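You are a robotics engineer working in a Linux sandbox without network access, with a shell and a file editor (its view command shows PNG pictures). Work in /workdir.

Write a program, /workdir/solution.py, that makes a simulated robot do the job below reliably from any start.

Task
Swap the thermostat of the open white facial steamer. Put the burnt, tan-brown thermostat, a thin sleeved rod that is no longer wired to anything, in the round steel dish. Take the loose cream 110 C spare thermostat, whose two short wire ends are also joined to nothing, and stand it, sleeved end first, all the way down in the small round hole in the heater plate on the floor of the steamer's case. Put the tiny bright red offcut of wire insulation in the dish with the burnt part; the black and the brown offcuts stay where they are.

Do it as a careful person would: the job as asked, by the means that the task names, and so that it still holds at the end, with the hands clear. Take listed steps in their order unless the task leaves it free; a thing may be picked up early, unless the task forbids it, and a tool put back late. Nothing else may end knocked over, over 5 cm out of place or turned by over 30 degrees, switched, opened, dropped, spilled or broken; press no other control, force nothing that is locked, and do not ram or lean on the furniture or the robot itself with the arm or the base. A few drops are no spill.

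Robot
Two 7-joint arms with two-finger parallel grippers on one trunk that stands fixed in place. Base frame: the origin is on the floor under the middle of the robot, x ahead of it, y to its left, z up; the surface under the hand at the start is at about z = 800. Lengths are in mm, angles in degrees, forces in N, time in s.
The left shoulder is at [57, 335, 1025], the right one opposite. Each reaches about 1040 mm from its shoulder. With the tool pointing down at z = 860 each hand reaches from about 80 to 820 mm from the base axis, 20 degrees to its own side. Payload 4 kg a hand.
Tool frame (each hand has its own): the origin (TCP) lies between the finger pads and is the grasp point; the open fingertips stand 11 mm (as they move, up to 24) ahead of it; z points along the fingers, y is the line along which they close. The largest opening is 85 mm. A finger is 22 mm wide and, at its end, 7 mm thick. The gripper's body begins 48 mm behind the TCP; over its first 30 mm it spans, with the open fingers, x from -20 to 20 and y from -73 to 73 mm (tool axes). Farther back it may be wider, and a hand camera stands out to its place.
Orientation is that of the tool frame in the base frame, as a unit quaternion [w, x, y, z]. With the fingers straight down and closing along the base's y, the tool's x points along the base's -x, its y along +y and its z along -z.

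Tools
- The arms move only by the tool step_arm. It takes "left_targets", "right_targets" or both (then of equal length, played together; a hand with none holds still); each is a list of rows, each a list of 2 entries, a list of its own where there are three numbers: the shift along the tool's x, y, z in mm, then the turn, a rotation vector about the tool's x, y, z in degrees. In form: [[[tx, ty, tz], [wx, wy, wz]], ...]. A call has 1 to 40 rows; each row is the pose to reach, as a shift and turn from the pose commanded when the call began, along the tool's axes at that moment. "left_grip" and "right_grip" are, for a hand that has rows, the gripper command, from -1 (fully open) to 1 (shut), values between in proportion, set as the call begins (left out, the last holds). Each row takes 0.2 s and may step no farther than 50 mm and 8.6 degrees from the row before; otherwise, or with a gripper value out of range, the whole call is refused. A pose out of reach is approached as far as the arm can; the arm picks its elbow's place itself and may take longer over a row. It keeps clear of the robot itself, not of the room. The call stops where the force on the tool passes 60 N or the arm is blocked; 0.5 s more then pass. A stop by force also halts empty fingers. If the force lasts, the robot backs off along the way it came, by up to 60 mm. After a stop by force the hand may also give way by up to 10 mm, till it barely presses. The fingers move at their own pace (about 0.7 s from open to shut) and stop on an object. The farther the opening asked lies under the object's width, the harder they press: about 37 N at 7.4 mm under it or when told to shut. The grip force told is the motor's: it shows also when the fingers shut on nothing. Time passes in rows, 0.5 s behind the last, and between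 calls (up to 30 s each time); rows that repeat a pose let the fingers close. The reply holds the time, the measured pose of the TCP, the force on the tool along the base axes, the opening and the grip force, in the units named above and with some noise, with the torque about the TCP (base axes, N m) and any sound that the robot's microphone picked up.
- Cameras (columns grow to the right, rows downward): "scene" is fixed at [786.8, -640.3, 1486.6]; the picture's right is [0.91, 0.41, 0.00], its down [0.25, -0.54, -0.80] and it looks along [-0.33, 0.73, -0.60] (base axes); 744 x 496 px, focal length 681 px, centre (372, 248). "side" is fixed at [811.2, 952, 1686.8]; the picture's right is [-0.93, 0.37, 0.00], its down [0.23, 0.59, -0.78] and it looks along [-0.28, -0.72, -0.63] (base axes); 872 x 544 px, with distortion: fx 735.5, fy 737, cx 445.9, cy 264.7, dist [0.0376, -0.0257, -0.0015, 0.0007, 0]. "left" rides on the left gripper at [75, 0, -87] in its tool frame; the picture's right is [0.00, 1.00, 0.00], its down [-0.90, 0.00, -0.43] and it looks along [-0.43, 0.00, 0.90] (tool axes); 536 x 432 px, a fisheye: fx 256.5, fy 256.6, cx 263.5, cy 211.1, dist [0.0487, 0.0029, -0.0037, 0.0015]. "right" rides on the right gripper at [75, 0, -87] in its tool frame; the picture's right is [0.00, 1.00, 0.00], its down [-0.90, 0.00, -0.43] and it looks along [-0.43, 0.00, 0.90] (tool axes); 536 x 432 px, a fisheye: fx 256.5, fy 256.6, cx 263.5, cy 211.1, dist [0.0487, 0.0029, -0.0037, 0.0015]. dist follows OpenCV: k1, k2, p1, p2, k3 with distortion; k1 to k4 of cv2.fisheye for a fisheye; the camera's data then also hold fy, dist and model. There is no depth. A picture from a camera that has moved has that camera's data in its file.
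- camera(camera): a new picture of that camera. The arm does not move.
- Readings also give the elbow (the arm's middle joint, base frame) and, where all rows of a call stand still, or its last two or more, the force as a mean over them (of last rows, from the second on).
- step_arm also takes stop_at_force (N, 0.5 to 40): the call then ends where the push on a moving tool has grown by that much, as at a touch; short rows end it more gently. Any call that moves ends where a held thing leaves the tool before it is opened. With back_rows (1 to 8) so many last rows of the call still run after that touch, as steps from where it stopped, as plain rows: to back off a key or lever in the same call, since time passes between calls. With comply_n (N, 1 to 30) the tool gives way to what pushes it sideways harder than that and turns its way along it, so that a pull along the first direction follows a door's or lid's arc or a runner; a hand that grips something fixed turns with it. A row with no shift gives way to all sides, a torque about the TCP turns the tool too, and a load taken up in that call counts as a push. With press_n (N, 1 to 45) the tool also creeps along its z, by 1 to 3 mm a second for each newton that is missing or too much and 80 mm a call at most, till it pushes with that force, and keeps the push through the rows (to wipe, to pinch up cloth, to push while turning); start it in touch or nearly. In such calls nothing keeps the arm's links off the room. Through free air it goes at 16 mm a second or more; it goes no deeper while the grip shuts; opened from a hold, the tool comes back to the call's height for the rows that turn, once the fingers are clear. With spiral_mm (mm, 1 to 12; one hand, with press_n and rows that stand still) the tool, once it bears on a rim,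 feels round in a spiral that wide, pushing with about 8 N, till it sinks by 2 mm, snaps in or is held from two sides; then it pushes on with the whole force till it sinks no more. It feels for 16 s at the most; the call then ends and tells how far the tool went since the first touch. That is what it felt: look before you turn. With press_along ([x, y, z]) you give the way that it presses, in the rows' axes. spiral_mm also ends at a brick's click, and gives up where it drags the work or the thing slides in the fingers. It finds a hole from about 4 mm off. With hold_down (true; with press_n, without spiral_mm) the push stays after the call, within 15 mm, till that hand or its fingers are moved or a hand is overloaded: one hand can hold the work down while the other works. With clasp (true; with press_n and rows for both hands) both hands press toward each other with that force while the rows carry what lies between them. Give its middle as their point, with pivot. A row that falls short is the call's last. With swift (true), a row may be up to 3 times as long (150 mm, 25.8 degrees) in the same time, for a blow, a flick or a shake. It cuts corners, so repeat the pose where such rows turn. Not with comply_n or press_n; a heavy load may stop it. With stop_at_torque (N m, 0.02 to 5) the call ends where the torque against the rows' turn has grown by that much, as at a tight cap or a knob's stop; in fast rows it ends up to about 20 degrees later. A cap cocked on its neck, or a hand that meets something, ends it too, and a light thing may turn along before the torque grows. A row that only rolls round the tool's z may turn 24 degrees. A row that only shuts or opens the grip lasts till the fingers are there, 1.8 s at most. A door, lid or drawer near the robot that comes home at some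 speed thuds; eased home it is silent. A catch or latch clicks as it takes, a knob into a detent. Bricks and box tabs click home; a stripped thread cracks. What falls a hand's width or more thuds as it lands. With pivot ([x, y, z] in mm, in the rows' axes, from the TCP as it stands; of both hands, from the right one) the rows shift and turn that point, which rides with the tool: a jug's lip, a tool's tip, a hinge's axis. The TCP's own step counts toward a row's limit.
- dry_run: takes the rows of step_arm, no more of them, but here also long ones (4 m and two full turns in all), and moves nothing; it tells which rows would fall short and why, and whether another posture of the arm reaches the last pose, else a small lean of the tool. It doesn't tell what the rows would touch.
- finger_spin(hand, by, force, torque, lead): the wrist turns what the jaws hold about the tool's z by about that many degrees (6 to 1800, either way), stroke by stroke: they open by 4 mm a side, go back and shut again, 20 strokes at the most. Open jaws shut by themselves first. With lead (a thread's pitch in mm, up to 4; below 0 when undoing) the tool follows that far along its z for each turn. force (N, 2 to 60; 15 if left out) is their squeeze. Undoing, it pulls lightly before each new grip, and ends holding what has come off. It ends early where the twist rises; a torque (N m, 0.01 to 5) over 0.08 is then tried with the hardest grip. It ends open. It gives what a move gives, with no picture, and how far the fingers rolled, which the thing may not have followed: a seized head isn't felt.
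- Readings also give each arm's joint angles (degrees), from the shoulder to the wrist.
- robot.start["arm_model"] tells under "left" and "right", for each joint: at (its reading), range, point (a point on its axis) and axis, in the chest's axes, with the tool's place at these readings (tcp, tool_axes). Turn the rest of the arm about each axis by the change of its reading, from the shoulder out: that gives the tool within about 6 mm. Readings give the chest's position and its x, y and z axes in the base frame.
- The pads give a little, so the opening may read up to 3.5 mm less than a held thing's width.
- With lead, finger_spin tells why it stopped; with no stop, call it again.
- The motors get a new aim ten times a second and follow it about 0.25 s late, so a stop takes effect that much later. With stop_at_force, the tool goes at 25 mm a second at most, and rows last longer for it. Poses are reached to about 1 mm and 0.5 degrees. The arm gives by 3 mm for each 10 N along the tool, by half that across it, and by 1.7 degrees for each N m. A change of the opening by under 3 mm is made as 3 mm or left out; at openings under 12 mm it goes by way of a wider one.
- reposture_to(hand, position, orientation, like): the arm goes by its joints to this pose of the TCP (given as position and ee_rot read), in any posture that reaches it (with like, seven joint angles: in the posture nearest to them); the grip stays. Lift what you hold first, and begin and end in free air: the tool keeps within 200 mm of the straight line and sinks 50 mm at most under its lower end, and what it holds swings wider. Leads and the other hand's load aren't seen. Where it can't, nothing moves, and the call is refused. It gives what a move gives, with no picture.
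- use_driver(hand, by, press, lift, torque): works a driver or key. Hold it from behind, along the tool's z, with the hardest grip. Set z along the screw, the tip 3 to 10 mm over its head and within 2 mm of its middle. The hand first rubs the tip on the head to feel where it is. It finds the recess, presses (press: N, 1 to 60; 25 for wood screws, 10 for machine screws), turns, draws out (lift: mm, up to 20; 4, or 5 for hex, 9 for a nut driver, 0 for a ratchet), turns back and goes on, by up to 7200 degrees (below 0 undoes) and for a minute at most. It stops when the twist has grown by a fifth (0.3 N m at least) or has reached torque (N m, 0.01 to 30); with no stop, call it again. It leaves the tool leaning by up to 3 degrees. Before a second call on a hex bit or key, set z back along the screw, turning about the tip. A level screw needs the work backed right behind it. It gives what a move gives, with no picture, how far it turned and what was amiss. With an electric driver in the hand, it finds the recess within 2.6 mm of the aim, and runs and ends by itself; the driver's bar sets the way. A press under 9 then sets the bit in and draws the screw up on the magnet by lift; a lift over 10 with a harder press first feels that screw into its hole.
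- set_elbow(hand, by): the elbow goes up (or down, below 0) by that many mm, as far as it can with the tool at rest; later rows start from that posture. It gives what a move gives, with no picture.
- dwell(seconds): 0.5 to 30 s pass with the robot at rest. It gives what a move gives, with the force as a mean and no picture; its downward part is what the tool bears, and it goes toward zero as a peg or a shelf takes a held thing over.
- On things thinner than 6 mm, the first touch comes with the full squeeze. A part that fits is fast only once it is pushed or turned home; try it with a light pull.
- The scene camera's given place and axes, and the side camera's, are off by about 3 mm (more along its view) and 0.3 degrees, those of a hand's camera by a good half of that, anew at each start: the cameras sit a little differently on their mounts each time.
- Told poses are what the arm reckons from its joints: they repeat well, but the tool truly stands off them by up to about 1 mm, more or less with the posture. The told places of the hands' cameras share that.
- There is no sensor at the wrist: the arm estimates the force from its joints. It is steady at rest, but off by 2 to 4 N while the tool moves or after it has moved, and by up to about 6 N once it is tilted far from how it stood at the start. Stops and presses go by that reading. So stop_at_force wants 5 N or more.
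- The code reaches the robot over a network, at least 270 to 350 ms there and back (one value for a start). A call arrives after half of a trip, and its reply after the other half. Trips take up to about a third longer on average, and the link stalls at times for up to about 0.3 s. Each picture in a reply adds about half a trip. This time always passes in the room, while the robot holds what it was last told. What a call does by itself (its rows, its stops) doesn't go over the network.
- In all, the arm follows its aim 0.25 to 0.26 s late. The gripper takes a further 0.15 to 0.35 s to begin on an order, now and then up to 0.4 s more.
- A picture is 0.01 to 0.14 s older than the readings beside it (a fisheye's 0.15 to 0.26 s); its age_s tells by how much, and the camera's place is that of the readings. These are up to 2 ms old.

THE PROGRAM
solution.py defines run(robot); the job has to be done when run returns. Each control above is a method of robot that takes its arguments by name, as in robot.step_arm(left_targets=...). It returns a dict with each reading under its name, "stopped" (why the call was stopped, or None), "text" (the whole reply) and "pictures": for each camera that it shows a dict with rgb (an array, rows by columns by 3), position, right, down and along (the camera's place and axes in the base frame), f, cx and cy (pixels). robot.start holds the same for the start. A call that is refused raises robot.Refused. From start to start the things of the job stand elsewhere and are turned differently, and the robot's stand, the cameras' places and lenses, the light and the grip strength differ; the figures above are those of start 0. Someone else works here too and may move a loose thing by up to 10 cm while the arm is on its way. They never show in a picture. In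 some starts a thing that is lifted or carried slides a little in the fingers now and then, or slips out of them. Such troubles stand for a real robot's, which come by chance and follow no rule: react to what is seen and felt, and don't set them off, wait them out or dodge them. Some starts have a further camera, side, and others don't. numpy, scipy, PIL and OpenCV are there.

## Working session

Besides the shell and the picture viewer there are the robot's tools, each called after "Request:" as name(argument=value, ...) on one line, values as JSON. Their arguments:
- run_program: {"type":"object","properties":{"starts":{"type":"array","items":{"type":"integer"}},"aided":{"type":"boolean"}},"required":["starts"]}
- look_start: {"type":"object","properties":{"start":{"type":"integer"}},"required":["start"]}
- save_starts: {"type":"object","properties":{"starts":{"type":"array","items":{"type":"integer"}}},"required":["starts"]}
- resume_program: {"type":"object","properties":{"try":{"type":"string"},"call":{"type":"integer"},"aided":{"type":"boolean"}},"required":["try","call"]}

Start 0 reads:
time: 0.0
left_position: [410.2, 208.1, 1108.2]
left_ee_rot: [0.0, 0.0, 1.0, 0.0]
left_ft_force: [0.0, 0.0, 0.0]
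left_torque: [0.0, 0.0, 0.0]
left_opening: 85.2
left_gripper_force: 0.0
left_joint angles: [-32.8, 20.3, -73.1, 85.1, 19.4, 88.8, 140.3]
left_elbow: [172.1, 414.0, 1422.0]
right_position: [442.0, -126.9, 1074.7]
right_ee_rot: [0.001, 0.0, 1.0, 0.0]
right_ft_force: [0.0, 0.0, 0.0]
right_torque: [0.0, 0.0, 0.0]
right_opening: 85.2
right_gripper_force: 0.2
right_joint angles: [1.4, 21.0, -39.1, 80.2, 13.2, 83.3, 139.9]
right_elbow: [207.1, -333.0, 1419.1]
chest position: [0.0, -0.1, 1024.7]
chest axes: [[1.0, 0.0, 0.0], [0.0, 1.0, 0.0], [0.0, 0.0, 1.0]]
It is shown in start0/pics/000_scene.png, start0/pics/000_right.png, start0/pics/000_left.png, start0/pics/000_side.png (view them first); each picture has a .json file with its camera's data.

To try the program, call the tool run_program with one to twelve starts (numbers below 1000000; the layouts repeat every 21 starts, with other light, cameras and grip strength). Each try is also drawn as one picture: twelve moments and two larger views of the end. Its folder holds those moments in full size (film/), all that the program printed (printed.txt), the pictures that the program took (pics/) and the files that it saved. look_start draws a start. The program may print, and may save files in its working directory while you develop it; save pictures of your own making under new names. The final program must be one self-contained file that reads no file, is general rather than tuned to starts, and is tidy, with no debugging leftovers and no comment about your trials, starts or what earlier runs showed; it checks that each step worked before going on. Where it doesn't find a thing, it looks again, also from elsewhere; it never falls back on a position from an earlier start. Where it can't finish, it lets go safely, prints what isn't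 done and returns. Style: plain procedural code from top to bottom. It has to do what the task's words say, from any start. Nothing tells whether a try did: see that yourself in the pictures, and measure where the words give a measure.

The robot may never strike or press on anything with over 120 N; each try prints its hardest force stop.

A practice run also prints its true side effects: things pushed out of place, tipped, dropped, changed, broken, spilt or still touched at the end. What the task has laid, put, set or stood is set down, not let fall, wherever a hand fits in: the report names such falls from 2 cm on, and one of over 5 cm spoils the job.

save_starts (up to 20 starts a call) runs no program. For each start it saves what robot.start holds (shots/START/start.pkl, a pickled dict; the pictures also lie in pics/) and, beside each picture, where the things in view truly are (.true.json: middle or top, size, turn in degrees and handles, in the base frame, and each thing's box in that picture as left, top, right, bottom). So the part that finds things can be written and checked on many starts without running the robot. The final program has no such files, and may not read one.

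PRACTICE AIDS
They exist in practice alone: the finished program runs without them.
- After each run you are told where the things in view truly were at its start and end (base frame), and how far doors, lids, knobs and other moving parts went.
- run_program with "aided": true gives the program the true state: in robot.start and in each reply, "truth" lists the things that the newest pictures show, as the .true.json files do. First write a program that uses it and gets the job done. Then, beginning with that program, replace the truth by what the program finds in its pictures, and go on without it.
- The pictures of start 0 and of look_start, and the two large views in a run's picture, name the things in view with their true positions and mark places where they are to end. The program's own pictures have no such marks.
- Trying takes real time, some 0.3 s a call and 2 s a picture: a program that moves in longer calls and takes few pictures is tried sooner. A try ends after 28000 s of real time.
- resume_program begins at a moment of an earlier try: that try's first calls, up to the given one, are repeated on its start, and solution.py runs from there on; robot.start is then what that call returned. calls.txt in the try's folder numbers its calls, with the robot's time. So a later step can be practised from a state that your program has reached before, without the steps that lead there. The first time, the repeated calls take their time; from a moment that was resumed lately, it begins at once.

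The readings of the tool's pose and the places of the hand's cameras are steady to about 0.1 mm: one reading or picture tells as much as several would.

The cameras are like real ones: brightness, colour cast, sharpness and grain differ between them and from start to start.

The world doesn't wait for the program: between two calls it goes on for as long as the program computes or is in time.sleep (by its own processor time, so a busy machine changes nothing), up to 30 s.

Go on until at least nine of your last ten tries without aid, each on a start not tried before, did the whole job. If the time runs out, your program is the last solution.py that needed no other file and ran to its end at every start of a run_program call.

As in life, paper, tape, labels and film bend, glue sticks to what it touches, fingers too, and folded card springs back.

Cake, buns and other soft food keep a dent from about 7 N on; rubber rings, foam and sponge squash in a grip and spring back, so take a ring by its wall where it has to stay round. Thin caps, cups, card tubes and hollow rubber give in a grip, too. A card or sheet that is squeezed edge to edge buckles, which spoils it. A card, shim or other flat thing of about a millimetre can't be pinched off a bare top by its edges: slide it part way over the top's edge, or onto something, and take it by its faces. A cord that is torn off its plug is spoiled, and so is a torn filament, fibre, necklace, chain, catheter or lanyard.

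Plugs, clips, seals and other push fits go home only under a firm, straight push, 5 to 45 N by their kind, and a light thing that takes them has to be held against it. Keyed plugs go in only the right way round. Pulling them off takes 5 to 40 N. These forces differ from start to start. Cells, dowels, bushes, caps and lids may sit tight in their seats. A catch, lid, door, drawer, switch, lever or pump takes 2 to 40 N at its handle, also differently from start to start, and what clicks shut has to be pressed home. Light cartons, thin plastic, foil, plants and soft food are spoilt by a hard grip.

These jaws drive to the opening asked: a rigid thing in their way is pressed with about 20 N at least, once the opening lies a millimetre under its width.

```bash
cd /workdir; ls -laR . | head -50; cat start0/pics/*.json; nproc; free -g; python3 -c "import cv2, scipy, numpy, sys; print(cv2.__version__, scipy.__version__, numpy.__version__, sys.version)"
```

```text
.:
total 16
drwxr-xr-x  4 agent agent 4096 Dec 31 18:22 .
drwxr-xr-x 22 root  root  4096 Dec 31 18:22 ..
drwxr-xr-x  2 agent agent 4096 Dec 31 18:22 pics
drwxr-xr-x  3 agent agent 4096 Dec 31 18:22 start0

./pics:
total 8
drwxr-xr-x 2 agent agent 4096 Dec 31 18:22 .
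drwxr-xr-x 4 agent agent 4096 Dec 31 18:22 ..

./start0:
total 12
drwxr-xr-x 3 agent agent 4096 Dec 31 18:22 .
drwxr-xr-x 4 agent agent 4096 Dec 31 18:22 ..
drwxr-xr-x 2 agent agent 4096 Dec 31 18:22 pics

./start0/pics:
total 1796
drwxr-xr-x 2 agent agent   4096 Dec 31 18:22 .
drwxr-xr-x 3 agent agent   4096 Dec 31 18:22 ..
-rw-r--r-- 1 agent agent    270 Jan  1  1970 000_left.json
-rw-r--r-- 1 agent agent 279454 Jan  1  1970 000_left.png
-rw-r--r-- 1 agent agent    271 Jan  1  1970 000_right.json
-rw-r--r-- 1 agent agent 312445 Jan  1  1970 000_right.png
-rw-r--r-- 1 agent agent    195 Jan  1  1970 000_scene.json
-rw-r--r-- 1 agent agent 564115 Jan  1  1970 000_scene.png
-rw-r--r-- 1 agent agent    275 Jan  1  1970 000_side.json
-rw-r--r-- 1 agent agent 650215 Jan  1  1970 000_side.png
{"position": [334.1, 208.3, 1195.8], "right": [0.0016, 1.0, -0.0014], "down": [0.9016, -0.0007, 0.4326], "along": [0.4326, -0.002, -0.9016], "f": 256.5, "cx": 263.5, "cy": 211.1, "fy": 256.6, "dist": [0.0487, 0.0029, -0.0037, 0.0015], "model": "fisheye", "age_s": 0.244}{"position": [367.2, -127.2, 1163.9], "right": [0.0013, 1.0, -0.0006], "down": [0.9015, -0.001, 0.4326], "along": [0.4326, -0.0011, -0.9016], "f": 256.5, "cx": 263.5, "cy": 211.1, "fy": 256.6, "dist": [0.0487, 0.0029, -0.0037, 0.0015], "model": "fisheye", "age_s": 0.191}{"position": [786.8, -640.3, 1486.6], "right": [0.9107, 0.413, 0.0], "down": [0.2464, -0.5434, -0.8025], "along": [-0.3314, 0.7308, -0.5967], "f": 681.4, "cx": 372.0, "cy": 248.0, "age_s": 0.076}{"position": [811.2, 952.0, 1686.8], "right": [-0.9309, 0.3653, 0.0], "down": [0.2306, 0.5878, -0.7754], "along": [-0.2832, -0.7218, -0.6314], "f": 735.5, "cx": 445.9, "cy": 264.7, "fy": 737.0, "dist": [0.0376, -0.0257, -0.0015, 0.0007, 0], "model": "radial", "age_s":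 0.106}2
               total        used        free      shared  buff/cache   available
Mem:               3           0           3           0           0           3
Swap:              0           0           0
4.12.0 1.16.1 2.3.5 3.13.15 (main, Aug  5 2026, 12:25:43) [GCC 15.3.0]
```

View /workdir/start0/pics/000_scene.png

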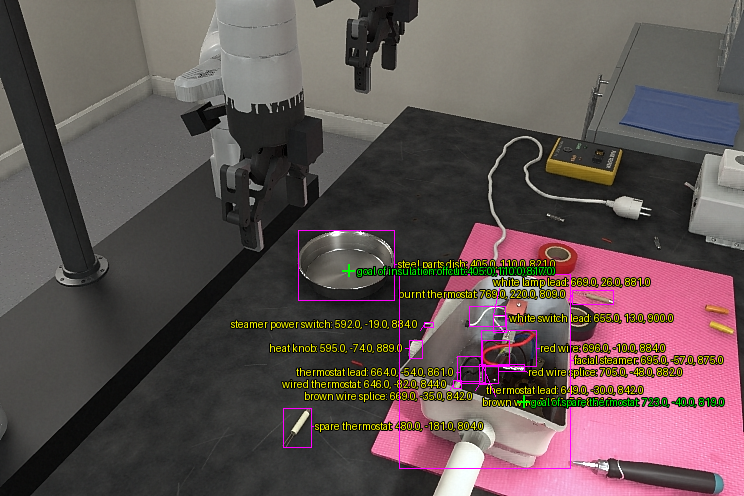

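View /workdir/start0/pics/000_right.png

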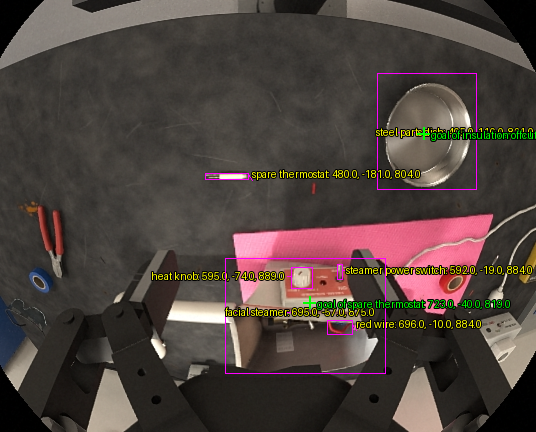

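View /workdir/start0/pics/000_left.png

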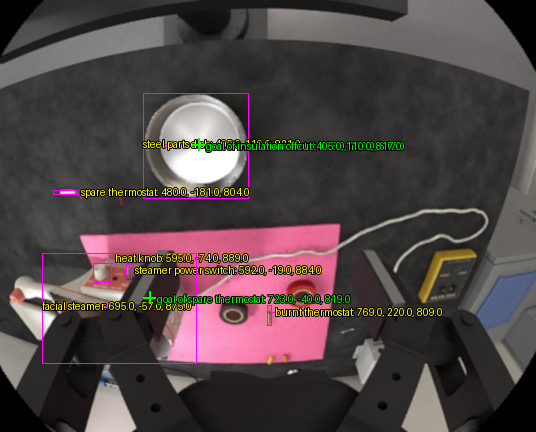

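View /workdir/start0/pics/000_side.png

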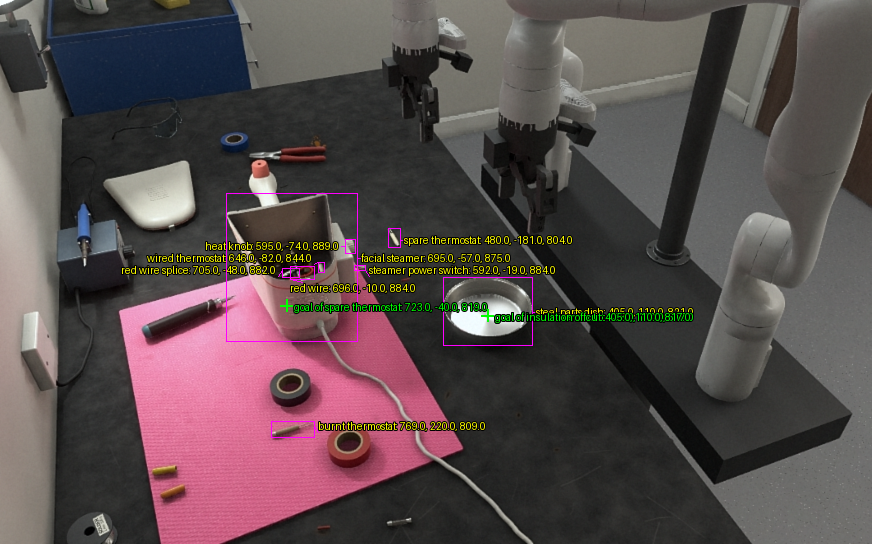

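Request:
save_starts(starts=[0,1,2,3,4,5,6,7,8,9,10,11,12,13,14,15,16,17,18,19])

```text
shots/0: start.pkl, pics/000_scene.true.json, pics/000_right.true.json, pics/000_left.true.json, pics/000_side.true.json
shots/1: start.pkl, pics/000_scene.true.json, pics/000_right.true.json, pics/000_left.true.json, pics/000_side.true.json
shots/2: start.pkl, pics/000_scene.true.json, pics/000_right.true.json, pics/000_left.true.json, pics/000_side.true.json
shots/3: start.pkl, pics/000_scene.true.json, pics/000_right.true.json, pics/000_left.true.json, pics/000_side.true.json
shots/4: start.pkl, pics/000_scene.true.json, pics/000_right.true.json, pics/000_left.true.json, pics/000_side.true.json
shots/5: start.pkl, pics/000_scene.true.json, pics/000_right.true.json, pics/000_left.true.json, pics/000_side.true.json
shots/6: start.pkl, pics/000_scene.true.json, pics/000_right.true.json, pics/000_left.true.json, pics/000_side.true.json
shots/7: start.pkl, pics/000_scene.true.json, pics/000_right.true.json, pics/000_left.true.json, pics/000_side.true.json
shots/8: start.pkl, pics/000_scene.true.json, pics/000_right.true.json, pics/000_left.true.json, pics/000_side.true.json
shots/9: start.pkl, pics/000_scene.true.json, pics/000_right.true.json, pics/000_left.true.json, pics/000_side.true.json
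shots/10: start.pkl, pics/000_scene.true.json, pics/000_right.true.json, pics/000_left.true.json, pics/000_side.true.json
shots/11: start.pkl, pics/000_scene.true.json, pics/000_right.true.json, pics/000_left.true.json, pics/000_side.true.json
shots/12: start.pkl, pics/000_scene.true.json, pics/000_right.true.json, pics/000_left.true.json, pics/000_side.true.json
shots/13: start.pkl, pics/000_scene.true.json, pics/000_right.true.json, pics/000_left.true.json, pics/000_side.true.json
shots/14: start.pkl, pics/000_scene.true.json, pics/000_right.true.json, pics/000_left.true.json, pics/000_side.true.json
shots/15: start.pkl, pics/000_scene.true.json, pics/000_right.true.json, pics/000_left.true.json, pics/000_side.true.json
shots/16: start.pkl, pics/000_scene.true.json, pics/000_right.true.json, pics/000_left.true.json, pics/000_side.true.json
shots/17: start.pkl, pics/000_scene.true.json, pics/000_right.true.json, pics/000_left.true.json, pics/000_side.true.json
shots/18: start.pkl, pics/000_scene.true.json, pics/000_right.true.json, pics/000_left.true.json, pics/000_side.true.json
shots/19: start.pkl, pics/000_scene.true.json, pics/000_right.true.json, pics/000_left.true.json, pics/000_side.true.json
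```

```bash
cd /workdir; ls -R shots/0; for c in scene right left side; do echo $c; cat shots/0/pics/000_$c.true.json; echo; done; python3 -c "
import pickle
s=pickle.load(open('shots/0/start.pkl','rb'))
for k,v in s.items():
    if k=='pictures':
        for c,p in v.items(): print(c,{a:(b if a!='rgb' else b.shape) for a,b in p.items()})
    else: print(k,':',v)
"
```

```text
shots/0:
pics
start.pkl

shots/0/pics:
000_left.json
000_left.png
000_left.true.json
000_right.json
000_right.png
000_right.true.json
000_scene.json
000_scene.png
000_scene.true.json
000_side.json
000_side.png
000_side.true.json
scene
{"time_s": 0.0, "things": [{"name": "burnt thermostat", "centre": [769.0, 220.0, 809.0], "size": [7.0, 7.0, 62.0], "yaw": -90.0, "tilt": 90, "foot_top_z": [805.0, 812.0], "box": [572, 290, 613, 304]}, {"name": "steel parts dish", "centre": [405.0, 110.0, 821.0], "size": [150.0, 146.0, 42.0], "yaw": -123.0, "tilt": 0, "foot_top_z": [800.0, 842.0], "box": [298, 230, 394, 300]}, {"name": "spare thermostat", "centre": [480.0, -181.0, 804.0], "size": [7.0, 7.0, 62.0], "yaw": 0.0, "tilt": 90, "foot_top_z": [800.0, 807.0], "box": [283, 408, 311, 447]}, {"name": "heater hole", "top": [723.0, -40.0, 819.0], "size": [10.0, 10.0], "yaw": -90.0}, {"name": "heat knob", "centre": [595.0, -74.0, 889.0], "moves": "turns", "axis": [1.0, 0.0, 0.0], "pivot": [604.0, -74.0, 889.0], "now": 35.0, "shut_open": [-35.0, 35.0], "box": [409, 340, 422, 358]}, {"name": "steamer power switch", "centre": [592.0, -19.0, 884.0], "handles": [[588.0, -19.0, 882.0]], "moves": "turns", "axis": [0.0, 1.0, 0.0], "pivot": [603.0, -19.0, 889.0], "now": -25.0, "shut_open": [-25.0, 25.0], "box": [424, 322, 433, 327]}, {"name": "white switch lead", "centre": [655.0, 13.0, 900.0], "corners": [[674.0, 33.0, 897.0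], [674.0, 33.0, 897.0], [639.0, -10.0, 895.0], [639.0, -10.0, 895.0]], "top_z": 904.0, "box": [469, 306, 505, 326]}, {"name": "wired thermostat", "centre": [646.0, -82.0, 844.0], "size": [7.0, 7.0, 40.0], "yaw": 177.0, "tilt": 90, "foot_top_z": [840.0, 847.0], "box": [453, 380, 461, 388]}, {"name": "thermostat lead", "centre": [664.0, -54.0, 861.0], "corners": [[691.0, -54.0, 882.0], [691.0, -54.0, 882.0], [651.0, -43.0, 845.0], [649.0, -62.0, 844.0]], "top_z": 883.0, "box": [460, 366, 498, 383]}, {"name": "thermostat lead", "centre": [649.0, -30.0, 842.0], "corners": [[661.0, -16.0, 842.0], [651.0, -10.0, 841.0], [645.0, -62.0, 844.0], [645.0, -62.0, 844.0]], "top_z": 844.0, "box": [457, 356, 482, 381]}, {"name": "red wire splice", "centre": [705.0, -48.0, 882.0], "size": [7.0, 4.0, 30.0], "yaw": 106.0, "tilt": 90, "foot_top_z": [880.0, 884.0], "box": [498, 364, 524, 371]}, {"name": "white lamp lead", "centre": [669.0, 26.0, 881.0], "corners": [[676.0, 25.0, 895.0], [676.0, 33.0, 860.0], [662.0, 25.0, 885.0], [665.0, 21.0, 893.0]], "top_z": 897.0, "box": [493, 315, 506, 332]}, {"name": "brown wire splice", "centre": [669.0, -35.0, 842.0], "size": [7.0, 4.0, 30.0], "yaw": 16.0, "tilt": 90, "foot_top_z": [840.0, 844.0], "box": [479, 364, 485, 384]}, {"name": "red wire", "centre": [696.0, -10.0, 884.0], "corners": [[718.0, 14.0, 887.0], [692.0, 33.0, 859.0], [669.0, -46.0, 883.0], [690.0, -50.0, 882.0]], "top_z": 896.0, "box": [481, 330, 536, 366]}, {"name": "facial steamer", "centre": [695.0, -57.0, 875.0], "size": [224.0, 181.0, 140.0], "yaw": -90.0, "tilt": 0, "foot_top_z": [805.0, 945.0], "box": [399, 274, 570, 468]}, {"name": "brown wire", "centre": [669.0, 5.0, 851.0], "corners": [[687.0, 13.0, 860.0], [660.0, 15.0, 850.0], [658.0, 4.0, 842.0], [666.0, -20.0, 842.0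]], "top_z": 863.0, "box": [482, 340, 509, 365]}]}
right
{"time_s": 0.0, "things": [{"name": "burnt thermostat", "centre": [769.0, 220.0, 809.0], "size": [7.0, 7.0, 62.0], "yaw": -90.0, "tilt": 90, "foot_top_z": [805.0, 812.0]}, {"name": "steel parts dish", "centre": [405.0, 110.0, 821.0], "size": [150.0, 146.0, 42.0], "yaw": -123.0, "tilt": 0, "foot_top_z": [800.0, 842.0], "box": [377, 73, 476, 189]}, {"name": "spare thermostat", "centre": [480.0, -181.0, 804.0], "size": [7.0, 7.0, 62.0], "yaw": 0.0, "tilt": 90, "foot_top_z": [800.0, 807.0], "box": [205, 173, 248, 179]}, {"name": "heater hole", "top": [723.0, -40.0, 819.0], "size": [10.0, 10.0], "yaw": -90.0}, {"name": "heat knob", "centre": [595.0, -74.0, 889.0], "moves": "turns", "axis": [1.0, 0.0, 0.0], "pivot": [604.0, -74.0, 889.0], "now": 35.0, "shut_open": [-35.0, 35.0], "box": [291, 267, 312, 288]}, {"name": "steamer power switch", "centre": [592.0, -19.0, 884.0], "handles": [[588.0, -19.0, 882.0]], "moves": "turns", "axis": [0.0, 1.0, 0.0], "pivot": [603.0, -19.0, 889.0], "now": -25.0, "shut_open": [-25.0, 25.0], "box": [337, 264, 342, 279]}, {"name": "white switch lead", "centre": [655.0, 13.0, 900.0], "corners": [[674.0, 33.0, 897.0], [674.0, 33.0, 897.0], [639.0, -10.0, 895.0], [639.0, -10.0, 895.0]], "top_z": 904.0}, {"name": "wired thermostat", "centre": [646.0, -82.0, 844.0], "size": [7.0, 7.0, 40.0], "yaw": 177.0, "tilt": 90, "foot_top_z": [840.0, 847.0]}, {"name": "thermostat lead", "centre": [664.0, -54.0, 861.0], "corners": [[691.0, -54.0, 882.0], [691.0, -54.0, 882.0], [651.0, -43.0, 845.0], [649.0, -62.0, 844.0]], "top_z": 883.0}, {"name": "thermostat lead", "centre": [649.0, -30.0, 842.0], "corners": [[661.0, -16.0, 842.0], [651.0, -10.0, 841.0], [645.0, -62.0, 844.0], [645.0, -62.0, 844.0]], "top_z":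 844.0}, {"name": "red wire splice", "centre": [705.0, -48.0, 882.0], "size": [7.0, 4.0, 30.0], "yaw": 106.0, "tilt": 90, "foot_top_z": [880.0, 884.0]}, {"name": "white lamp lead", "centre": [669.0, 26.0, 881.0], "corners": [[676.0, 25.0, 895.0], [676.0, 33.0, 860.0], [662.0, 25.0, 885.0], [665.0, 21.0, 893.0]], "top_z": 897.0}, {"name": "brown wire splice", "centre": [669.0, -35.0, 842.0], "size": [7.0, 4.0, 30.0], "yaw": 16.0, "tilt": 90, "foot_top_z": [840.0, 844.0]}, {"name": "red wire", "centre": [696.0, -10.0, 884.0], "corners": [[718.0, 14.0, 887.0], [692.0, 33.0, 859.0], [669.0, -46.0, 883.0], [690.0, -50.0, 882.0]], "top_z": 896.0, "box": [327, 320, 352, 334]}, {"name": "facial steamer", "centre": [695.0, -57.0, 875.0], "size": [224.0, 181.0, 140.0], "yaw": -90.0, "tilt": 0, "foot_top_z": [805.0, 945.0], "box": [225, 258, 385, 373]}, {"name": "brown wire", "centre": [669.0, 5.0, 851.0], "corners": [[687.0, 13.0, 860.0], [660.0, 15.0, 850.0], [658.0, 4.0, 842.0], [666.0, -20.0, 842.0]], "top_z": 863.0}]}
left
{"time_s": 0.0, "things": [{"name": "burnt thermostat", "centre": [769.0, 220.0, 809.0], "size": [7.0, 7.0, 62.0], "yaw": -90.0, "tilt": 90, "foot_top_z": [805.0, 812.0], "box": [267, 305, 271, 325]}, {"name": "steel parts dish", "centre": [405.0, 110.0, 821.0], "size": [150.0, 146.0, 42.0], "yaw": -123.0, "tilt": 0, "foot_top_z": [800.0, 842.0], "box": [143, 93, 248, 198]}, {"name": "spare thermostat", "centre": [480.0, -181.0, 804.0], "size": [7.0, 7.0, 62.0], "yaw": 0.0, "tilt": 90, "foot_top_z": [800.0, 807.0], "box": [53, 190, 77, 194]}, {"name": "heater hole", "top": [723.0, -40.0, 819.0], "size": [10.0, 10.0], "yaw": -90.0}, {"name": "heat knob", "centre": [595.0, -74.0, 889.0], "moves": "turns", "axis": [1.0, 0.0, 0.0], "pivot": [604.0, -74.0, 889.0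], "now": 35.0, "shut_open": [-35.0, 35.0], "box": [93, 263, 111, 282]}, {"name": "steamer power switch", "centre": [592.0, -19.0, 884.0], "handles": [[588.0, -19.0, 882.0]], "moves": "turns", "axis": [0.0, 1.0, 0.0], "pivot": [603.0, -19.0, 889.0], "now": -25.0, "shut_open": [-25.0, 25.0], "box": [126, 264, 131, 277]}, {"name": "white switch lead", "centre": [655.0, 13.0, 900.0], "corners": [[674.0, 33.0, 897.0], [674.0, 33.0, 897.0], [639.0, -10.0, 895.0], [639.0, -10.0, 895.0]], "top_z": 904.0}, {"name": "wired thermostat", "centre": [646.0, -82.0, 844.0], "size": [7.0, 7.0, 40.0], "yaw": 177.0, "tilt": 90, "foot_top_z": [840.0, 847.0]}, {"name": "thermostat lead", "centre": [664.0, -54.0, 861.0], "corners": [[691.0, -54.0, 882.0], [691.0, -54.0, 882.0], [651.0, -43.0, 845.0], [649.0, -62.0, 844.0]], "top_z": 883.0}, {"name": "thermostat lead", "centre": [649.0, -30.0, 842.0], "corners": [[661.0, -16.0, 842.0], [651.0, -10.0, 841.0], [645.0, -62.0, 844.0], [645.0, -62.0, 844.0]], "top_z": 844.0}, {"name": "red wire splice", "centre": [705.0, -48.0, 882.0], "size": [7.0, 4.0, 30.0], "yaw": 106.0, "tilt": 90, "foot_top_z": [880.0, 884.0]}, {"name": "white lamp lead", "centre": [669.0, 26.0, 881.0], "corners": [[676.0, 25.0, 895.0], [676.0, 33.0, 860.0], [662.0, 25.0, 885.0], [665.0, 21.0, 893.0]], "top_z": 897.0}, {"name": "brown wire splice", "centre": [669.0, -35.0, 842.0], "size": [7.0, 4.0, 30.0], "yaw": 16.0, "tilt": 90, "foot_top_z": [840.0, 844.0]}, {"name": "red wire", "centre": [696.0, -10.0, 884.0], "corners": [[718.0, 14.0, 887.0], [692.0, 33.0, 859.0], [669.0, -46.0, 883.0], [690.0, -50.0, 882.0]], "top_z": 896.0}, {"name": "facial steamer", "centre": [695.0, -57.0, 875.0], "size": [224.0, 181.0, 140.0], "yaw": -90.0, "tilt": 0, "foot_top_z": [805.0, 945.0],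 "box": [42, 253, 196, 363]}, {"name": "brown wire", "centre": [669.0, 5.0, 851.0], "corners": [[687.0, 13.0, 860.0], [660.0, 15.0, 850.0], [658.0, 4.0, 842.0], [666.0, -20.0, 842.0]], "top_z": 863.0}]}
side
{"time_s": 0.0, "things": [{"name": "burnt thermostat", "centre": [769.0, 220.0, 809.0], "size": [7.0, 7.0, 62.0], "yaw": -90.0, "tilt": 90, "foot_top_z": [805.0, 812.0], "box": [271, 421, 314, 437]}, {"name": "steel parts dish", "centre": [405.0, 110.0, 821.0], "size": [150.0, 146.0, 42.0], "yaw": -123.0, "tilt": 0, "foot_top_z": [800.0, 842.0], "box": [443, 277, 532, 345]}, {"name": "spare thermostat", "centre": [480.0, -181.0, 804.0], "size": [7.0, 7.0, 62.0], "yaw": 0.0, "tilt": 90, "foot_top_z": [800.0, 807.0], "box": [388, 228, 400, 247]}, {"name": "heater hole", "top": [723.0, -40.0, 819.0], "size": [10.0, 10.0], "yaw": -90.0}, {"name": "heat knob", "centre": [595.0, -74.0, 889.0], "moves": "turns", "axis": [1.0, 0.0, 0.0], "pivot": [604.0, -74.0, 889.0], "now": 35.0, "shut_open": [-35.0, 35.0], "box": [345, 239, 355, 253]}, {"name": "steamer power switch", "centre": [592.0, -19.0, 884.0], "handles": [[588.0, -19.0, 882.0]], "moves": "turns", "axis": [0.0, 1.0, 0.0], "pivot": [603.0, -19.0, 889.0], "now": -25.0, "shut_open": [-25.0, 25.0], "box": [354, 265, 365, 270]}, {"name": "white switch lead", "centre": [655.0, 13.0, 900.0], "corners": [[674.0, 33.0, 897.0], [674.0, 33.0, 897.0], [639.0, -10.0, 895.0], [639.0, -10.0, 895.0]], "top_z": 904.0}, {"name": "wired thermostat", "centre": [646.0, -82.0, 844.0], "size": [7.0, 7.0, 40.0], "yaw": 177.0, "tilt": 90, "foot_top_z": [840.0, 847.0], "box": [318, 262, 324, 272]}, {"name": "thermostat lead", "centre": [664.0, -54.0, 861.0], "corners": [[691.0, -54.0, 882.0], [691.0, -54.0, 882.0], [651.0, -43.0, 845.0], [649.0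, -62.0, 844.0]], "top_z": 883.0}, {"name": "thermostat lead", "centre": [649.0, -30.0, 842.0], "corners": [[661.0, -16.0, 842.0], [651.0, -10.0, 841.0], [645.0, -62.0, 844.0], [645.0, -62.0, 844.0]], "top_z": 844.0}, {"name": "red wire splice", "centre": [705.0, -48.0, 882.0], "size": [7.0, 4.0, 30.0], "yaw": 106.0, "tilt": 90, "foot_top_z": [880.0, 884.0], "box": [282, 268, 299, 277]}, {"name": "white lamp lead", "centre": [669.0, 26.0, 881.0], "corners": [[676.0, 25.0, 895.0], [676.0, 33.0, 860.0], [662.0, 25.0, 885.0], [665.0, 21.0, 893.0]], "top_z": 897.0}, {"name": "brown wire splice", "centre": [669.0, -35.0, 842.0], "size": [7.0, 4.0, 30.0], "yaw": 16.0, "tilt": 90, "foot_top_z": [840.0, 844.0]}, {"name": "red wire", "centre": [696.0, -10.0, 884.0], "corners": [[718.0, 14.0, 887.0], [692.0, 33.0, 859.0], [669.0, -46.0, 883.0], [690.0, -50.0, 882.0]], "top_z": 896.0, "box": [290, 266, 314, 279]}, {"name": "facial steamer", "centre": [695.0, -57.0, 875.0], "size": [224.0, 181.0, 140.0], "yaw": -90.0, "tilt": 0, "foot_top_z": [805.0, 945.0], "box": [226, 193, 357, 341]}, {"name": "brown wire", "centre": [669.0, 5.0, 851.0], "corners": [[687.0, 13.0, 860.0], [660.0, 15.0, 850.0], [658.0, 4.0, 842.0], [666.0, -20.0, 842.0]], "top_z": 863.0}]}
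stopped : None
text : time: 0.0
left_position: [410.2, 208.1, 1108.2]
left_ee_rot: [0.0, 0.0, 1.0, 0.0]
left_ft_force: [0.0, 0.0, 0.0]
left_torque: [0.0, 0.0, 0.0]
left_opening: 85.2
left_gripper_force: 0.0
left_joint angles: [-32.8, 20.3, -73.1, 85.1, 19.4, 88.8, 140.3]
left_elbow: [172.1, 414.0, 1422.0]
right_position: [442.0, -126.9, 1074.7]
right_ee_rot: [0.001, 0.0, 1.0, 0.0]
right_ft_force: [0.0, 0.0, 0.0]
right_torque: [0.0, 0.0, 0.0]
right_opening: 85.2
right_gripper_force: 0.2
right_joint angles: [1.4, 21.0, -39.1, 80.2, 13.2, 83.3, 139.9]
right_elbow: [207.1, -333.0, 1419.1]
chest position: [0.0, -0.1, 1024.7]
chest axes: [[1.0, 0.0, 0.0], [0.0, 1.0, 0.0], [0.0, 0.0, 1.0]]
time : 0.0
left_position : [410.2, 208.1, 1108.2]
left_ee_rot : [0.0, 0.0, 1.0, 0.0]
left_ft_force : [0.0, 0.0, 0.0]
left_torque : [0.0, 0.0, 0.0]
left_opening : 85.2
left_gripper_force : 0.0
left_joint angles : [-32.8, 20.3, -73.1, 85.1, 19.4, 88.8, 140.3]
left_elbow : [172.1, 414.0, 1422.0]
right_position : [442.0, -126.9, 1074.7]
right_ee_rot : [0.001, 0.0, 1.0, 0.0]
right_ft_force : [0.0, 0.0, 0.0]
right_torque : [0.0, 0.0, 0.0]
right_opening : 85.2
right_gripper_force : 0.2
right_joint angles : [1.4, 21.0, -39.1, 80.2, 13.2, 83.3, 139.9]
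right_elbow : [207.1, -333.0, 1419.1]
chest position : [0.0, -0.1, 1024.7]
chest axes : [[1.0, 0.0, 0.0], [0.0, 1.0, 0.0], [0.0, 0.0, 1.0]]
scene {'position': array([ 786.8, -640.3, 1486.6]), 'right': array([0.9107, 0.413 , 0.    ]), 'down': array([ 0.2464, -0.5434, -0.8025]), 'along': array([-0.3314,  0.7308, -0.5967]), 'f': 681.4, 'cx': 372.0, 'cy': 248.0, 'age_s': 0.076, 'rgb': (496, 744, 3)}
right {'position': array([ 367.2, -127.2, 1163.9]), 'right': array([ 1.3e-03,  1.0e+00, -6.0e-04]), 'down': array([ 0.9015, -0.001 ,  0.4326]), 'along': array([ 0.4326, -0.0011, -0.9016]), 'f': 256.5, 'cx': 263.5, 'cy': 211.1, 'fy': 256.6, 'dist': array([ 0.0487,  0.0029, -0.0037,  0.0015]), 'model': 'fisheye', 'age_s': 0.191, 'rgb': (432, 536, 3)}
left {'position': array([ 334.1,  208.3, 1195.8]), 'right': array([ 0.0016,  1.    , -0.0014]), 'down': array([ 9.016e-01, -7.000e-04,  4.326e-01]), 'along': array([ 0.4326, -0.002 , -0.9016]), 'f': 256.5, 'cx': 263.5, 'cy': 211.1, 'fy': 256.6, 'dist': array([ 0.0487,  0.0029, -0.0037,  0.0015]), 'model': 'fisheye', 'age_s': 0.244, 'rgb': (432, 536, 3)}
side {'position': array([ 811.2,  952. , 1686.8]), 'right': array([-0.9309,  0.3653,  0.    ]), 'down': array([ 0.2306,  0.5878, -0.7754]), 'along': array([-0.2832, -0.7218, -0.6314]), 'f': 735.5, 'cx': 445.9, 'cy': 264.7, 'fy': 737.0, 'dist': array([ 0.0376, -0.0257, -0.0015,  0.0007,  0.    ]), 'model': 'radial', 'age_s': 0.106, 'rgb': (544, 872, 3)}
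arm_model : {'left': {'at': [-32.75, 20.26, -73.15, 85.07, 19.37, 88.84, 140.28], 'range': [[-175.0, 175.0], [-126.0, 126.0], [-175.0, 175.0], [2.0, 145.0], [-175.0, 175.0], [-117.0, 117.0], [-175.0, 175.0]], 'point': [[60.0, 330.0, -128.4], [57.1, 334.5, 0.0], [114.9, 379.3, 197.4], [172.4, 414.0, 396.8], [328.8, 276.2, 394.9], [410.1, 208.3, 392.9], [410.1, 208.1, 225.4]], 'axis': [[0.0, 0.0, -1.0], [-0.541, 0.841, 0.0], [0.2912, 0.1873, 0.9381], [0.5983, 0.7296, -0.3314], [0.7688, -0.6392, -0.0194], [0.6393, 0.7689, 0.0002], [0.0007, -0.0004, -1.0]], 'slides': [False, False, False, False, False, False, False], 'tcp': [410.2, 208.1, 83.4], 'tool_axes': [[-1.0, 0.0005, -0.0007], [0.0005, 1.0, -0.0004], [0.0007, -0.0004, -1.0]]}, 'right': {'at': [1.36, 20.98, -39.12, 80.22, 13.17, 83.33, 139.85], 'range': [[-175.0, 175.0], [-126.0, 126.0], [-175.0, 175.0], [2.0, 145.0], [-175.0, 175.0], [-117.0, 117.0], [-175.0, 175.0]], 'point': [[60.0, -330.0, -128.4], [60.1, -335.4, 0.0], [135.6, -340.0, 196.4], [207.0, -333.3, 394.3], [361.5, -195.0, 371.7], [441.8, -127.1, 359.5], [441.9, -126.9, 192.1]], 'axis': [[0.0, 0.0, 1.0], [-0.0238, 0.9997, 0.0], [-0.358, -0.0085, -0.9337], [-0.6074, 0.7616, 0.2259], [-0.7596, -0.6401, 0.1152], [-0.6444, 0.7647, -0.0004], [-0.001, -0.0003, 1.0]], 'slides': [False, False, False, False, False, False, False], 'tcp': [442.0, -126.9, 50.0], 'tool_axes': [[-1.0, 0.0004, -0.001], [0.0004, 1.0, 0.0003], [0.001, 0.0003, -1.0]]}}
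```

Request:
save_starts(starts=[20])

```text
shots/20: start.pkl, pics/000_scene.true.json, pics/000_right.true.json, pics/000_left.true.json, pics/000_side.true.json
```

```bash
cd /workdir; cat > summ.py <<'E'
import json,pickle,sys,os
import numpy as np
for s in range(21):
    st=pickle.load(open(f'shots/{s}/start.pkl','rb'))
    th={}
    for c in st['pictures']:
        for t in json.load(open(f'shots/{s}/pics/000_{c}.true.json'))['things']: th[t['name']]=t
    print(s, list(st['pictures']), 'L',st['left_position'],'R',st['right_position'],'chest',st['chest position'],'scene',st['pictures']['scene']['position'])
    for n,t in th.items():
        if any(k in n for k in['burnt','spare','dish','hole','facial','offcut','knob']):
            print('    ',n,t.get('centre',t.get('top')),t.get('size'),t.get('yaw'),t.get('tilt'),t.get('foot_top_z'))
E
python3 summ.py
```

```text
0 ['scene', 'right', 'left', 'side'] L [410.2, 208.1, 1108.2] R [442.0, -126.9, 1074.7] chest [0.0, -0.1, 1024.7] scene [ 786.8 -640.3 1486.6]
     burnt thermostat [769.0, 220.0, 809.0] [7.0, 7.0, 62.0] -90.0 90 [805.0, 812.0]
     steel parts dish [405.0, 110.0, 821.0] [150.0, 146.0, 42.0] -123.0 0 [800.0, 842.0]
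     spare thermostat [480.0, -181.0, 804.0] [7.0, 7.0, 62.0] 0.0 90 [800.0, 807.0]
     heater hole [723.0, -40.0, 819.0] [10.0, 10.0] -90.0 None None
     heat knob [595.0, -74.0, 889.0] None None None None
     facial steamer [695.0, -57.0, 875.0] [224.0, 181.0, 140.0] -90.0 0 [805.0, 945.0]
1 ['scene', 'right', 'left', 'side'] L [492.2, 230.5, 1057.8] R [432.8, -155.5, 1137.1] chest [0.3, -0.0, 1024.8] scene [ 691.1 -615.1 1576.1]
     burnt thermostat [769.0, 220.0, 809.0] [7.0, 7.0, 62.0] -90.0 90 [805.0, 812.0]
     steel parts dish [356.0, 29.0, 821.0] [150.0, 146.0, 42.0] 142.0 0 [800.0, 842.0]
     spare thermostat [480.0, -181.0, 804.0] [7.0, 7.0, 62.0] 0.0 90 [800.0, 807.0]
     heater hole [723.0, -40.0, 819.0] [10.0, 10.0] -90.0 None None
     heat knob [595.0, -74.0, 889.0] None None None None
2 ['scene', 'right', 'left', 'side'] L [415.4, 196.3, 1074.0] R [439.3, -134.6, 1105.5] chest [-0.0, -0.1, 1024.7] scene [  81.1 -623.  1195.7]
     burnt thermostat [769.0, 220.0, 809.0] [7.0, 7.0, 62.0] -90.0 90 [805.0, 812.0]
     steel parts dish [408.0, 319.0, 821.0] [150.0, 146.0, 42.0] 15.0 0 [800.0, 842.0]
     spare thermostat [480.0, -181.0, 804.0] [7.0, 7.0, 62.0] 0.0 90 [800.0, 807.0]
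     heater hole [723.0, -40.0, 819.0] [10.0, 10.0] -90.0 None None
     insulation offcut [500.0, -50.0, 802.0] [3.0, 3.0, 16.0] -90.0 90 [800.0, 803.0]
     heat knob [595.0, -74.0, 889.0] None None None None
     facial steamer [695.0, -58.0, 875.0] [224.0, 181.0, 140.0] -90.0 0 [805.0, 945.0]
3 ['scene', 'right', 'left', 'side'] L [482.5, 250.1, 1072.7] R [364.1, -94.8, 1152.0] chest [-0.2, -0.2, 1025.1] scene [ 734.9 -493.2 1596.9]
     burnt thermostat [769.0, 170.0, 809.0] [7.0, 7.0, 62.0] -90.0 90 [805.0, 812.0]
     steel parts dish [361.0, 373.0, 821.0] [150.0, 146.0, 42.0] -122.0 0 [800.0, 842.0]
     spare thermostat [480.0, -231.0, 804.0] [7.0, 7.0, 62.0] 0.0 90 [800.0, 807.0]
     heater hole [723.0, -90.0, 819.0] [10.0, 10.0] -90.0 None None
     heat knob [595.0, -124.0, 889.0] None None None None
4 ['scene', 'right', 'left', 'side'] L [416.9, 193.7, 1077.3] R [452.3, -86.0, 1077.8] chest [0.0, -0.0, 1024.8] scene [ 923.3 -538.6 1310.8]
     burnt thermostat [769.0, 220.0, 809.0] [7.0, 7.0, 62.0] -90.0 90 [805.0, 812.0]
     steel parts dish [330.0, 393.0, 821.0] [150.0, 146.0, 42.0] 152.0 0 [800.0, 842.0]
     spare thermostat [480.0, -181.0, 804.0] [7.0, 7.0, 62.0] 0.0 90 [800.0, 807.0]
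     heater hole [723.0, -40.0, 819.0] [10.0, 10.0] -90.0 None None
     insulation offcut [500.0, -50.0, 802.0] [3.0, 3.0, 16.0] -90.0 90 [800.0, 803.0]
     heat knob [595.0, -74.0, 889.0] None None None None
5 ['scene', 'right', 'left', 'side'] L [410.8, 207.0, 1141.9] R [434.3, -153.0, 1085.4] chest [0.1, 0.1, 1024.8] scene [ 573.3  442.5 2138.4]
     burnt thermostat [769.0, 220.0, 809.0] [7.0, 7.0, 62.0] -90.0 90 [805.0, 812.0]
     steel parts dish [354.0, 267.0, 821.0] [150.0, 146.0, 42.0] 85.0 0 [800.0, 842.0]
     spare thermostat [480.0, -181.0, 804.0] [7.0, 7.0, 62.0] 0.0 90 [800.0, 807.0]
     heater hole [723.0, -40.0, 819.0] [10.0, 10.0] -90.0 None None
     insulation offcut [500.0, -50.0, 802.0] [3.0, 3.0, 16.0] -90.0 90 [800.0, 803.0]
     heat knob [595.0, -74.0, 889.0] None None None None
     facial steamer [695.0, -58.0, 875.0] [224.0, 181.0, 140.0] -90.0 0 [805.0, 945.0]
6 ['scene', 'right', 'left', 'side'] L [419.0, 189.3, 1125.4] R [448.0, -104.1, 1125.3] chest [-0.1, 0.1, 1024.7] scene [ 852.  -672.3 1107.9]
     burnt thermostat [769.0, 220.0, 809.0] [7.0, 7.0, 62.0] -90.0 90 [805.0, 812.0]
     steel parts dish [386.0, 271.0, 821.0] [150.0, 146.0, 42.0] 109.0 0 [800.0, 842.0]
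     spare thermostat [480.0, -181.0, 804.0] [7.0, 7.0, 62.0] 0.0 90 [800.0, 807.0]
     heater hole [723.0, -40.0, 819.0] [10.0, 10.0] -90.0 None None
     insulation offcut [500.0, -50.0, 802.0] [3.0, 3.0, 16.0] -90.0 90 [800.0, 803.0]
     heat knob [595.0, -74.0, 889.0] None None None None
7 ['scene', 'right', 'left', 'side'] L [309.2, 574.6, 1127.6] R [345.0, -149.7, 1162.3] chest [0.0, -0.1, 1024.9] scene [ 893.7 -594.8 1198.9]
     burnt thermostat [769.0, 220.0, 809.0] [7.0, 7.0, 62.0] -90.0 90 [805.0, 812.0]
     steel parts dish [418.0, 92.0, 821.0] [150.0, 146.0, 42.0] -180.0 0 [800.0, 842.0]
     spare thermostat [480.0, -181.0, 804.0] [7.0, 7.0, 62.0] 0.0 90 [800.0, 807.0]
     heater hole [723.0, -40.0, 819.0] [10.0, 10.0] -90.0 None None
     insulation offcut [500.0, -50.0, 802.0] [3.0, 3.0, 16.0] -90.0 90 [800.0, 803.0]
     heat knob [595.0, -74.0, 889.0] None None None None
8 ['scene', 'right', 'left', 'side'] L [420.5, 187.4, 1095.3] R [479.5, -256.1, 1082.9] chest [-0.0, -0.0, 1024.8] scene [ 919.2 -546.6 1457.5]
     burnt thermostat [719.0, 170.0, 809.0] [7.0, 7.0, 62.0] -90.0 90 [805.0, 812.0]
     steel parts dish [334.0, 136.0, 821.0] [150.0, 146.0, 42.0] -107.0 0 [800.0, 842.0]
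     spare thermostat [430.0, -231.0, 804.0] [7.0, 7.0, 62.0] 0.0 90 [800.0, 807.0]
     heater hole [673.0, -90.0, 819.0] [10.0, 10.0] -90.0 None None
     heat knob [545.0, -124.0, 889.0] None None None None
     facial steamer [645.0, -108.0, 875.0] [224.0, 181.0, 140.0] -90.0 0 [805.0, 945.0]
9 ['scene', 'right', 'left', 'side'] L [407.5, 212.7, 1117.8] R [360.7, -107.8, 1146.7] chest [0.1, -0.1, 1024.6] scene [ 706.9 -655.2 1271.1]
     burnt thermostat [769.0, 220.0, 809.0] [7.0, 7.0, 62.0] -90.0 90 [805.0, 812.0]
     steel parts dish [335.0, 412.0, 821.0] [150.0, 146.0, 42.0] -56.0 0 [800.0, 842.0]
     spare thermostat [480.0, -181.0, 804.0] [7.0, 7.0, 62.0] 0.0 90 [800.0, 807.0]
     heater hole [723.0, -40.0, 819.0] [10.0, 10.0] -90.0 None None
     insulation offcut [500.0, -50.0, 802.0] [3.0, 3.0, 16.0] -90.0 90 [800.0, 803.0]
     heat knob [595.0, -74.0, 889.0] None None None None
10 ['scene', 'right', 'left', 'side'] L [287.5, 593.7, 1121.9] R [444.4, -115.0, 1131.1] chest [0.1, -0.0, 1025.0] scene [ 957.3 -547.  1175.1]
     burnt thermostat [769.0, 220.0, 809.0] [7.0, 7.0, 62.0] -90.0 90 [805.0, 812.0]
     steel parts dish [370.0, 320.0, 821.0] [150.0, 146.0, 42.0] -83.0 0 [800.0, 842.0]
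     spare thermostat [480.0, -181.0, 804.0] [7.0, 7.0, 62.0] 0.0 90 [800.0, 807.0]
     heater hole [723.0, -40.0, 819.0] [10.0, 10.0] -90.0 None None
     insulation offcut [500.0, -50.0, 802.0] [3.0, 3.0, 16.0] -90.0 90 [800.0, 803.0]
     heat knob [595.0, -74.0, 889.0] None None None None
     facial steamer [695.0, -58.0, 875.0] [224.0, 181.0, 140.0] -90.0 0 [805.0, 945.0]
11 ['scene', 'right', 'left', 'side'] L [426.3, 172.2, 1104.4] R [345.3, -148.8, 1162.7] chest [-0.1, -0.1, 1024.9] scene [ 966.  -561.5 1318.2]
     burnt thermostat [769.0, 170.0, 809.0] [7.0, 7.0, 62.0] -90.0 90 [805.0, 812.0]
     steel parts dish [365.0, 365.0, 821.0] [150.0, 146.0, 42.0] -24.0 0 [800.0, 842.0]
     spare thermostat [480.0, -231.0, 804.0] [7.0, 7.0, 62.0] 0.0 90 [800.0, 807.0]
     insulation offcut [500.0, -100.0, 802.0] [3.0, 3.0, 16.0] -90.0 90 [800.0, 803.0]
     heat knob [595.0, -124.0, 889.0] None None None None
12 ['scene', 'right', 'left', 'side'] L [315.2, 567.6, 1111.2] R [437.3, -142.1, 1142.2] chest [0.1, 0.1, 1024.8] scene [ 759.3 -588.8 1282.7]
     burnt thermostat [769.0, 220.0, 809.0] [7.0, 7.0, 62.0] -90.0 90 [805.0, 812.0]
     steel parts dish [328.0, 12.0, 821.0] [150.0, 146.0, 42.0] 9.0 0 [800.0, 842.0]
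     spare thermostat [480.0, -181.0, 804.0] [7.0, 7.0, 62.0] 0.0 90 [800.0, 807.0]
     heater hole [723.0, -40.0, 819.0] [10.0, 10.0] -90.0 None None
     insulation offcut [500.0, -50.0, 802.0] [3.0, 3.0, 16.0] -90.0 90 [800.0, 803.0]
     heat knob [595.0, -74.0, 889.0] None None None None
     facial steamer [695.0, -58.0, 875.0] [224.0, 181.0, 140.0] -90.0 0 [805.0, 945.0]
13 ['scene', 'right', 'left', 'side'] L [472.8, 267.1, 1059.0] R [433.1, -154.5, 1081.0] chest [0.1, 0.0, 1024.8] scene [ 899.5 -664.5 1285. ]
     burnt thermostat [769.0, 220.0, 809.0] [7.0, 7.0, 62.0] -90.0 90 [805.0, 812.0]
     steel parts dish [398.0, 156.0, 821.0] [150.0, 146.0, 42.0] 173.0 0 [800.0, 842.0]
     spare thermostat [480.0, -181.0, 804.0] [7.0, 7.0, 62.0] 0.0 90 [800.0, 807.0]
     heater hole [723.0, -40.0, 819.0] [10.0, 10.0] -90.0 None None
     insulation offcut [500.0, -50.0, 802.0] [3.0, 3.0, 16.0] -90.0 90 [800.0, 803.0]
     heat knob [595.0, -74.0, 889.0] None None None None
     facial steamer [695.0, -57.0, 875.0] [224.0, 181.0, 140.0] -90.0 0 [805.0, 945.0]
14 ['scene', 'right', 'left', 'side'] L [415.0, 197.6, 1155.4] R [491.4, -232.4, 1066.9] chest [-0.0, -0.1, 1024.6] scene [ 973.8 -587.4 1309.1]
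     burnt thermostat [769.0, 220.0, 809.0] [7.0, 7.0, 62.0] -90.0 90 [805.0, 812.0]
     steel parts dish [357.0, 208.0, 821.0] [150.0, 146.0, 42.0] 43.0 0 [800.0, 842.0]
     spare thermostat [480.0, -181.0, 804.0] [7.0, 7.0, 62.0] 0.0 90 [800.0, 807.0]
     heater hole [723.0, -40.0, 819.0] [10.0, 10.0] -90.0 None None
     insulation offcut [500.0, -50.0, 802.0] [3.0, 3.0, 16.0] -90.0 90 [800.0, 803.0]
     heat knob [595.0, -74.0, 889.0] None None None None
     facial steamer [695.0, -58.0, 875.0] [224.0, 181.0, 140.0] -90.0 0 [805.0, 945.0]
15 ['scene', 'right', 'left', 'side'] L [414.2, 200.0, 1156.9] R [411.5, -206.0, 1101.6] chest [0.1, -0.1, 1024.8] scene [-2.000e-01 -6.720e+02  1.155e+03]
     burnt thermostat [769.0, 170.0, 809.0] [7.0, 7.0, 62.0] -90.0 90 [805.0, 812.0]
     steel parts dish [354.0, 301.0, 821.0] [150.0, 146.0, 42.0] 143.0 0 [800.0, 842.0]
     spare thermostat [480.0, -231.0, 804.0] [7.0, 7.0, 62.0] 0.0 90 [800.0, 807.0]
     heater hole [723.0, -90.0, 819.0] [10.0, 10.0] -90.0 None None
     insulation offcut [500.0, -100.0, 802.0] [3.0, 3.0, 16.0] -90.0 90 [800.0, 803.0]
     heat knob [595.0, -124.0, 889.0] None None None None
16 ['scene', 'right', 'left', 'side'] L [415.2, 197.8, 1098.4] R [443.2, -122.1, 1075.2] chest [0.0, -0.1, 1024.9] scene [ 772.6 -609.5 1267.8]
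     burnt thermostat [719.0, 220.0, 809.0] [7.0, 7.0, 62.0] -90.0 90 [805.0, 812.0]
     steel parts dish [332.0, 370.0, 821.0] [150.0, 146.0, 42.0] -137.0 0 [800.0, 842.0]
     spare thermostat [430.0, -181.0, 804.0] [7.0, 7.0, 62.0] 0.0 90 [800.0, 807.0]
     heater hole [673.0, -40.0, 819.0] [10.0, 10.0] -90.0 None None
     insulation offcut [450.0, -50.0, 802.0] [3.0, 3.0, 16.0] -90.0 90 [800.0, 803.0]
     heat knob [545.0, -74.0, 889.0] None None None None
     facial steamer [645.0, -58.0, 875.0] [224.0, 181.0, 140.0] -90.0 0 [805.0, 945.0]
17 ['scene', 'right', 'left', 'side'] L [414.6, 199.0, 1073.5] R [429.0, -165.4, 1076.5] chest [-0.1, 0.1, 1024.8] scene [ 852.2 -613.9 1334.5]
     burnt thermostat [769.0, 220.0, 809.0] [7.0, 7.0, 62.0] -90.0 90 [805.0, 812.0]
     steel parts dish [353.0, 261.0, 821.0] [150.0, 146.0, 42.0] -73.0 0 [800.0, 842.0]
     spare thermostat [480.0, -181.0, 804.0] [7.0, 7.0, 62.0] 0.0 90 [800.0, 807.0]
     heater hole [723.0, -40.0, 819.0] [10.0, 10.0] -90.0 None None
     insulation offcut [500.0, -50.0, 802.0] [3.0, 3.0, 16.0] -90.0 90 [800.0, 803.0]
     heat knob [595.0, -74.0, 889.0] None None None None
     facial steamer [695.0, -57.0, 875.0] [224.0, 181.0, 140.0] -90.0 0 [805.0, 945.0]
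18 ['scene', 'right', 'left', 'side'] L [420.0, 187.8, 1143.4] R [472.4, -269.3, 1058.0] chest [0.1, -0.0, 1024.6] scene [ 914.8 -545.1 1516.4]
     burnt thermostat [719.0, 220.0, 809.0] [7.0, 7.0, 62.0] -90.0 90 [805.0, 812.0]
     steel parts dish [323.0, -39.0, 821.0] [150.0, 146.0, 42.0] -78.0 0 [800.0, 842.0]
     spare thermostat [430.0, -181.0, 804.0] [7.0, 7.0, 62.0] 0.0 90 [800.0, 807.0]
     heater hole [673.0, -40.0, 819.0] [10.0, 10.0] -90.0 None None
     heat knob [545.0, -74.0, 889.0] None None None None
     facial steamer [645.0, -57.0, 875.0] [224.0, 181.0, 140.0] -90.0 0 [805.0, 945.0]
19 ['scene', 'right', 'left', 'side'] L [324.1, 559.9, 1145.1] R [424.8, -175.9, 1100.2] chest [-0.1, -0.0, 1024.9] scene [  69.3 -629.1 1257.2]
     burnt thermostat [769.0, 170.0, 809.0] [7.0, 7.0, 62.0] -90.0 90 [805.0, 812.0]
     steel parts dish [360.0, 138.0, 821.0] [150.0, 146.0, 42.0] 162.0 0 [800.0, 842.0]
     spare thermostat [480.0, -231.0, 804.0] [7.0, 7.0, 62.0] 0.0 90 [800.0, 807.0]
     heater hole [723.0, -90.0, 819.0] [10.0, 10.0] -90.0 None None
     insulation offcut [500.0, -100.0, 802.0] [3.0, 3.0, 16.0] -90.0 90 [800.0, 803.0]
     heat knob [595.0, -124.0, 889.0] None None None None
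20 ['scene', 'right', 'left', 'side'] L [406.2, 213.8, 1083.1] R [442.9, -122.9, 1095.9] chest [0.0, 0.1, 1024.8] scene [  48.6 -683.8 1175.2]
     burnt thermostat [769.0, 220.0, 809.0] [7.0, 7.0, 62.0] -90.0 90 [805.0, 812.0]
     steel parts dish [322.0, 322.0, 821.0] [150.0, 146.0, 42.0] 2.0 0 [800.0, 842.0]
     spare thermostat [480.0, -181.0, 804.0] [7.0, 7.0, 62.0] 0.0 90 [800.0, 807.0]
     heater hole [723.0, -40.0, 819.0] [10.0, 10.0] -90.0 None None
     insulation offcut [500.0, -50.0, 802.0] [3.0, 3.0, 16.0] -90.0 90 [800.0, 803.0]
     heat knob [595.0, -74.0, 889.0] None None None None
```

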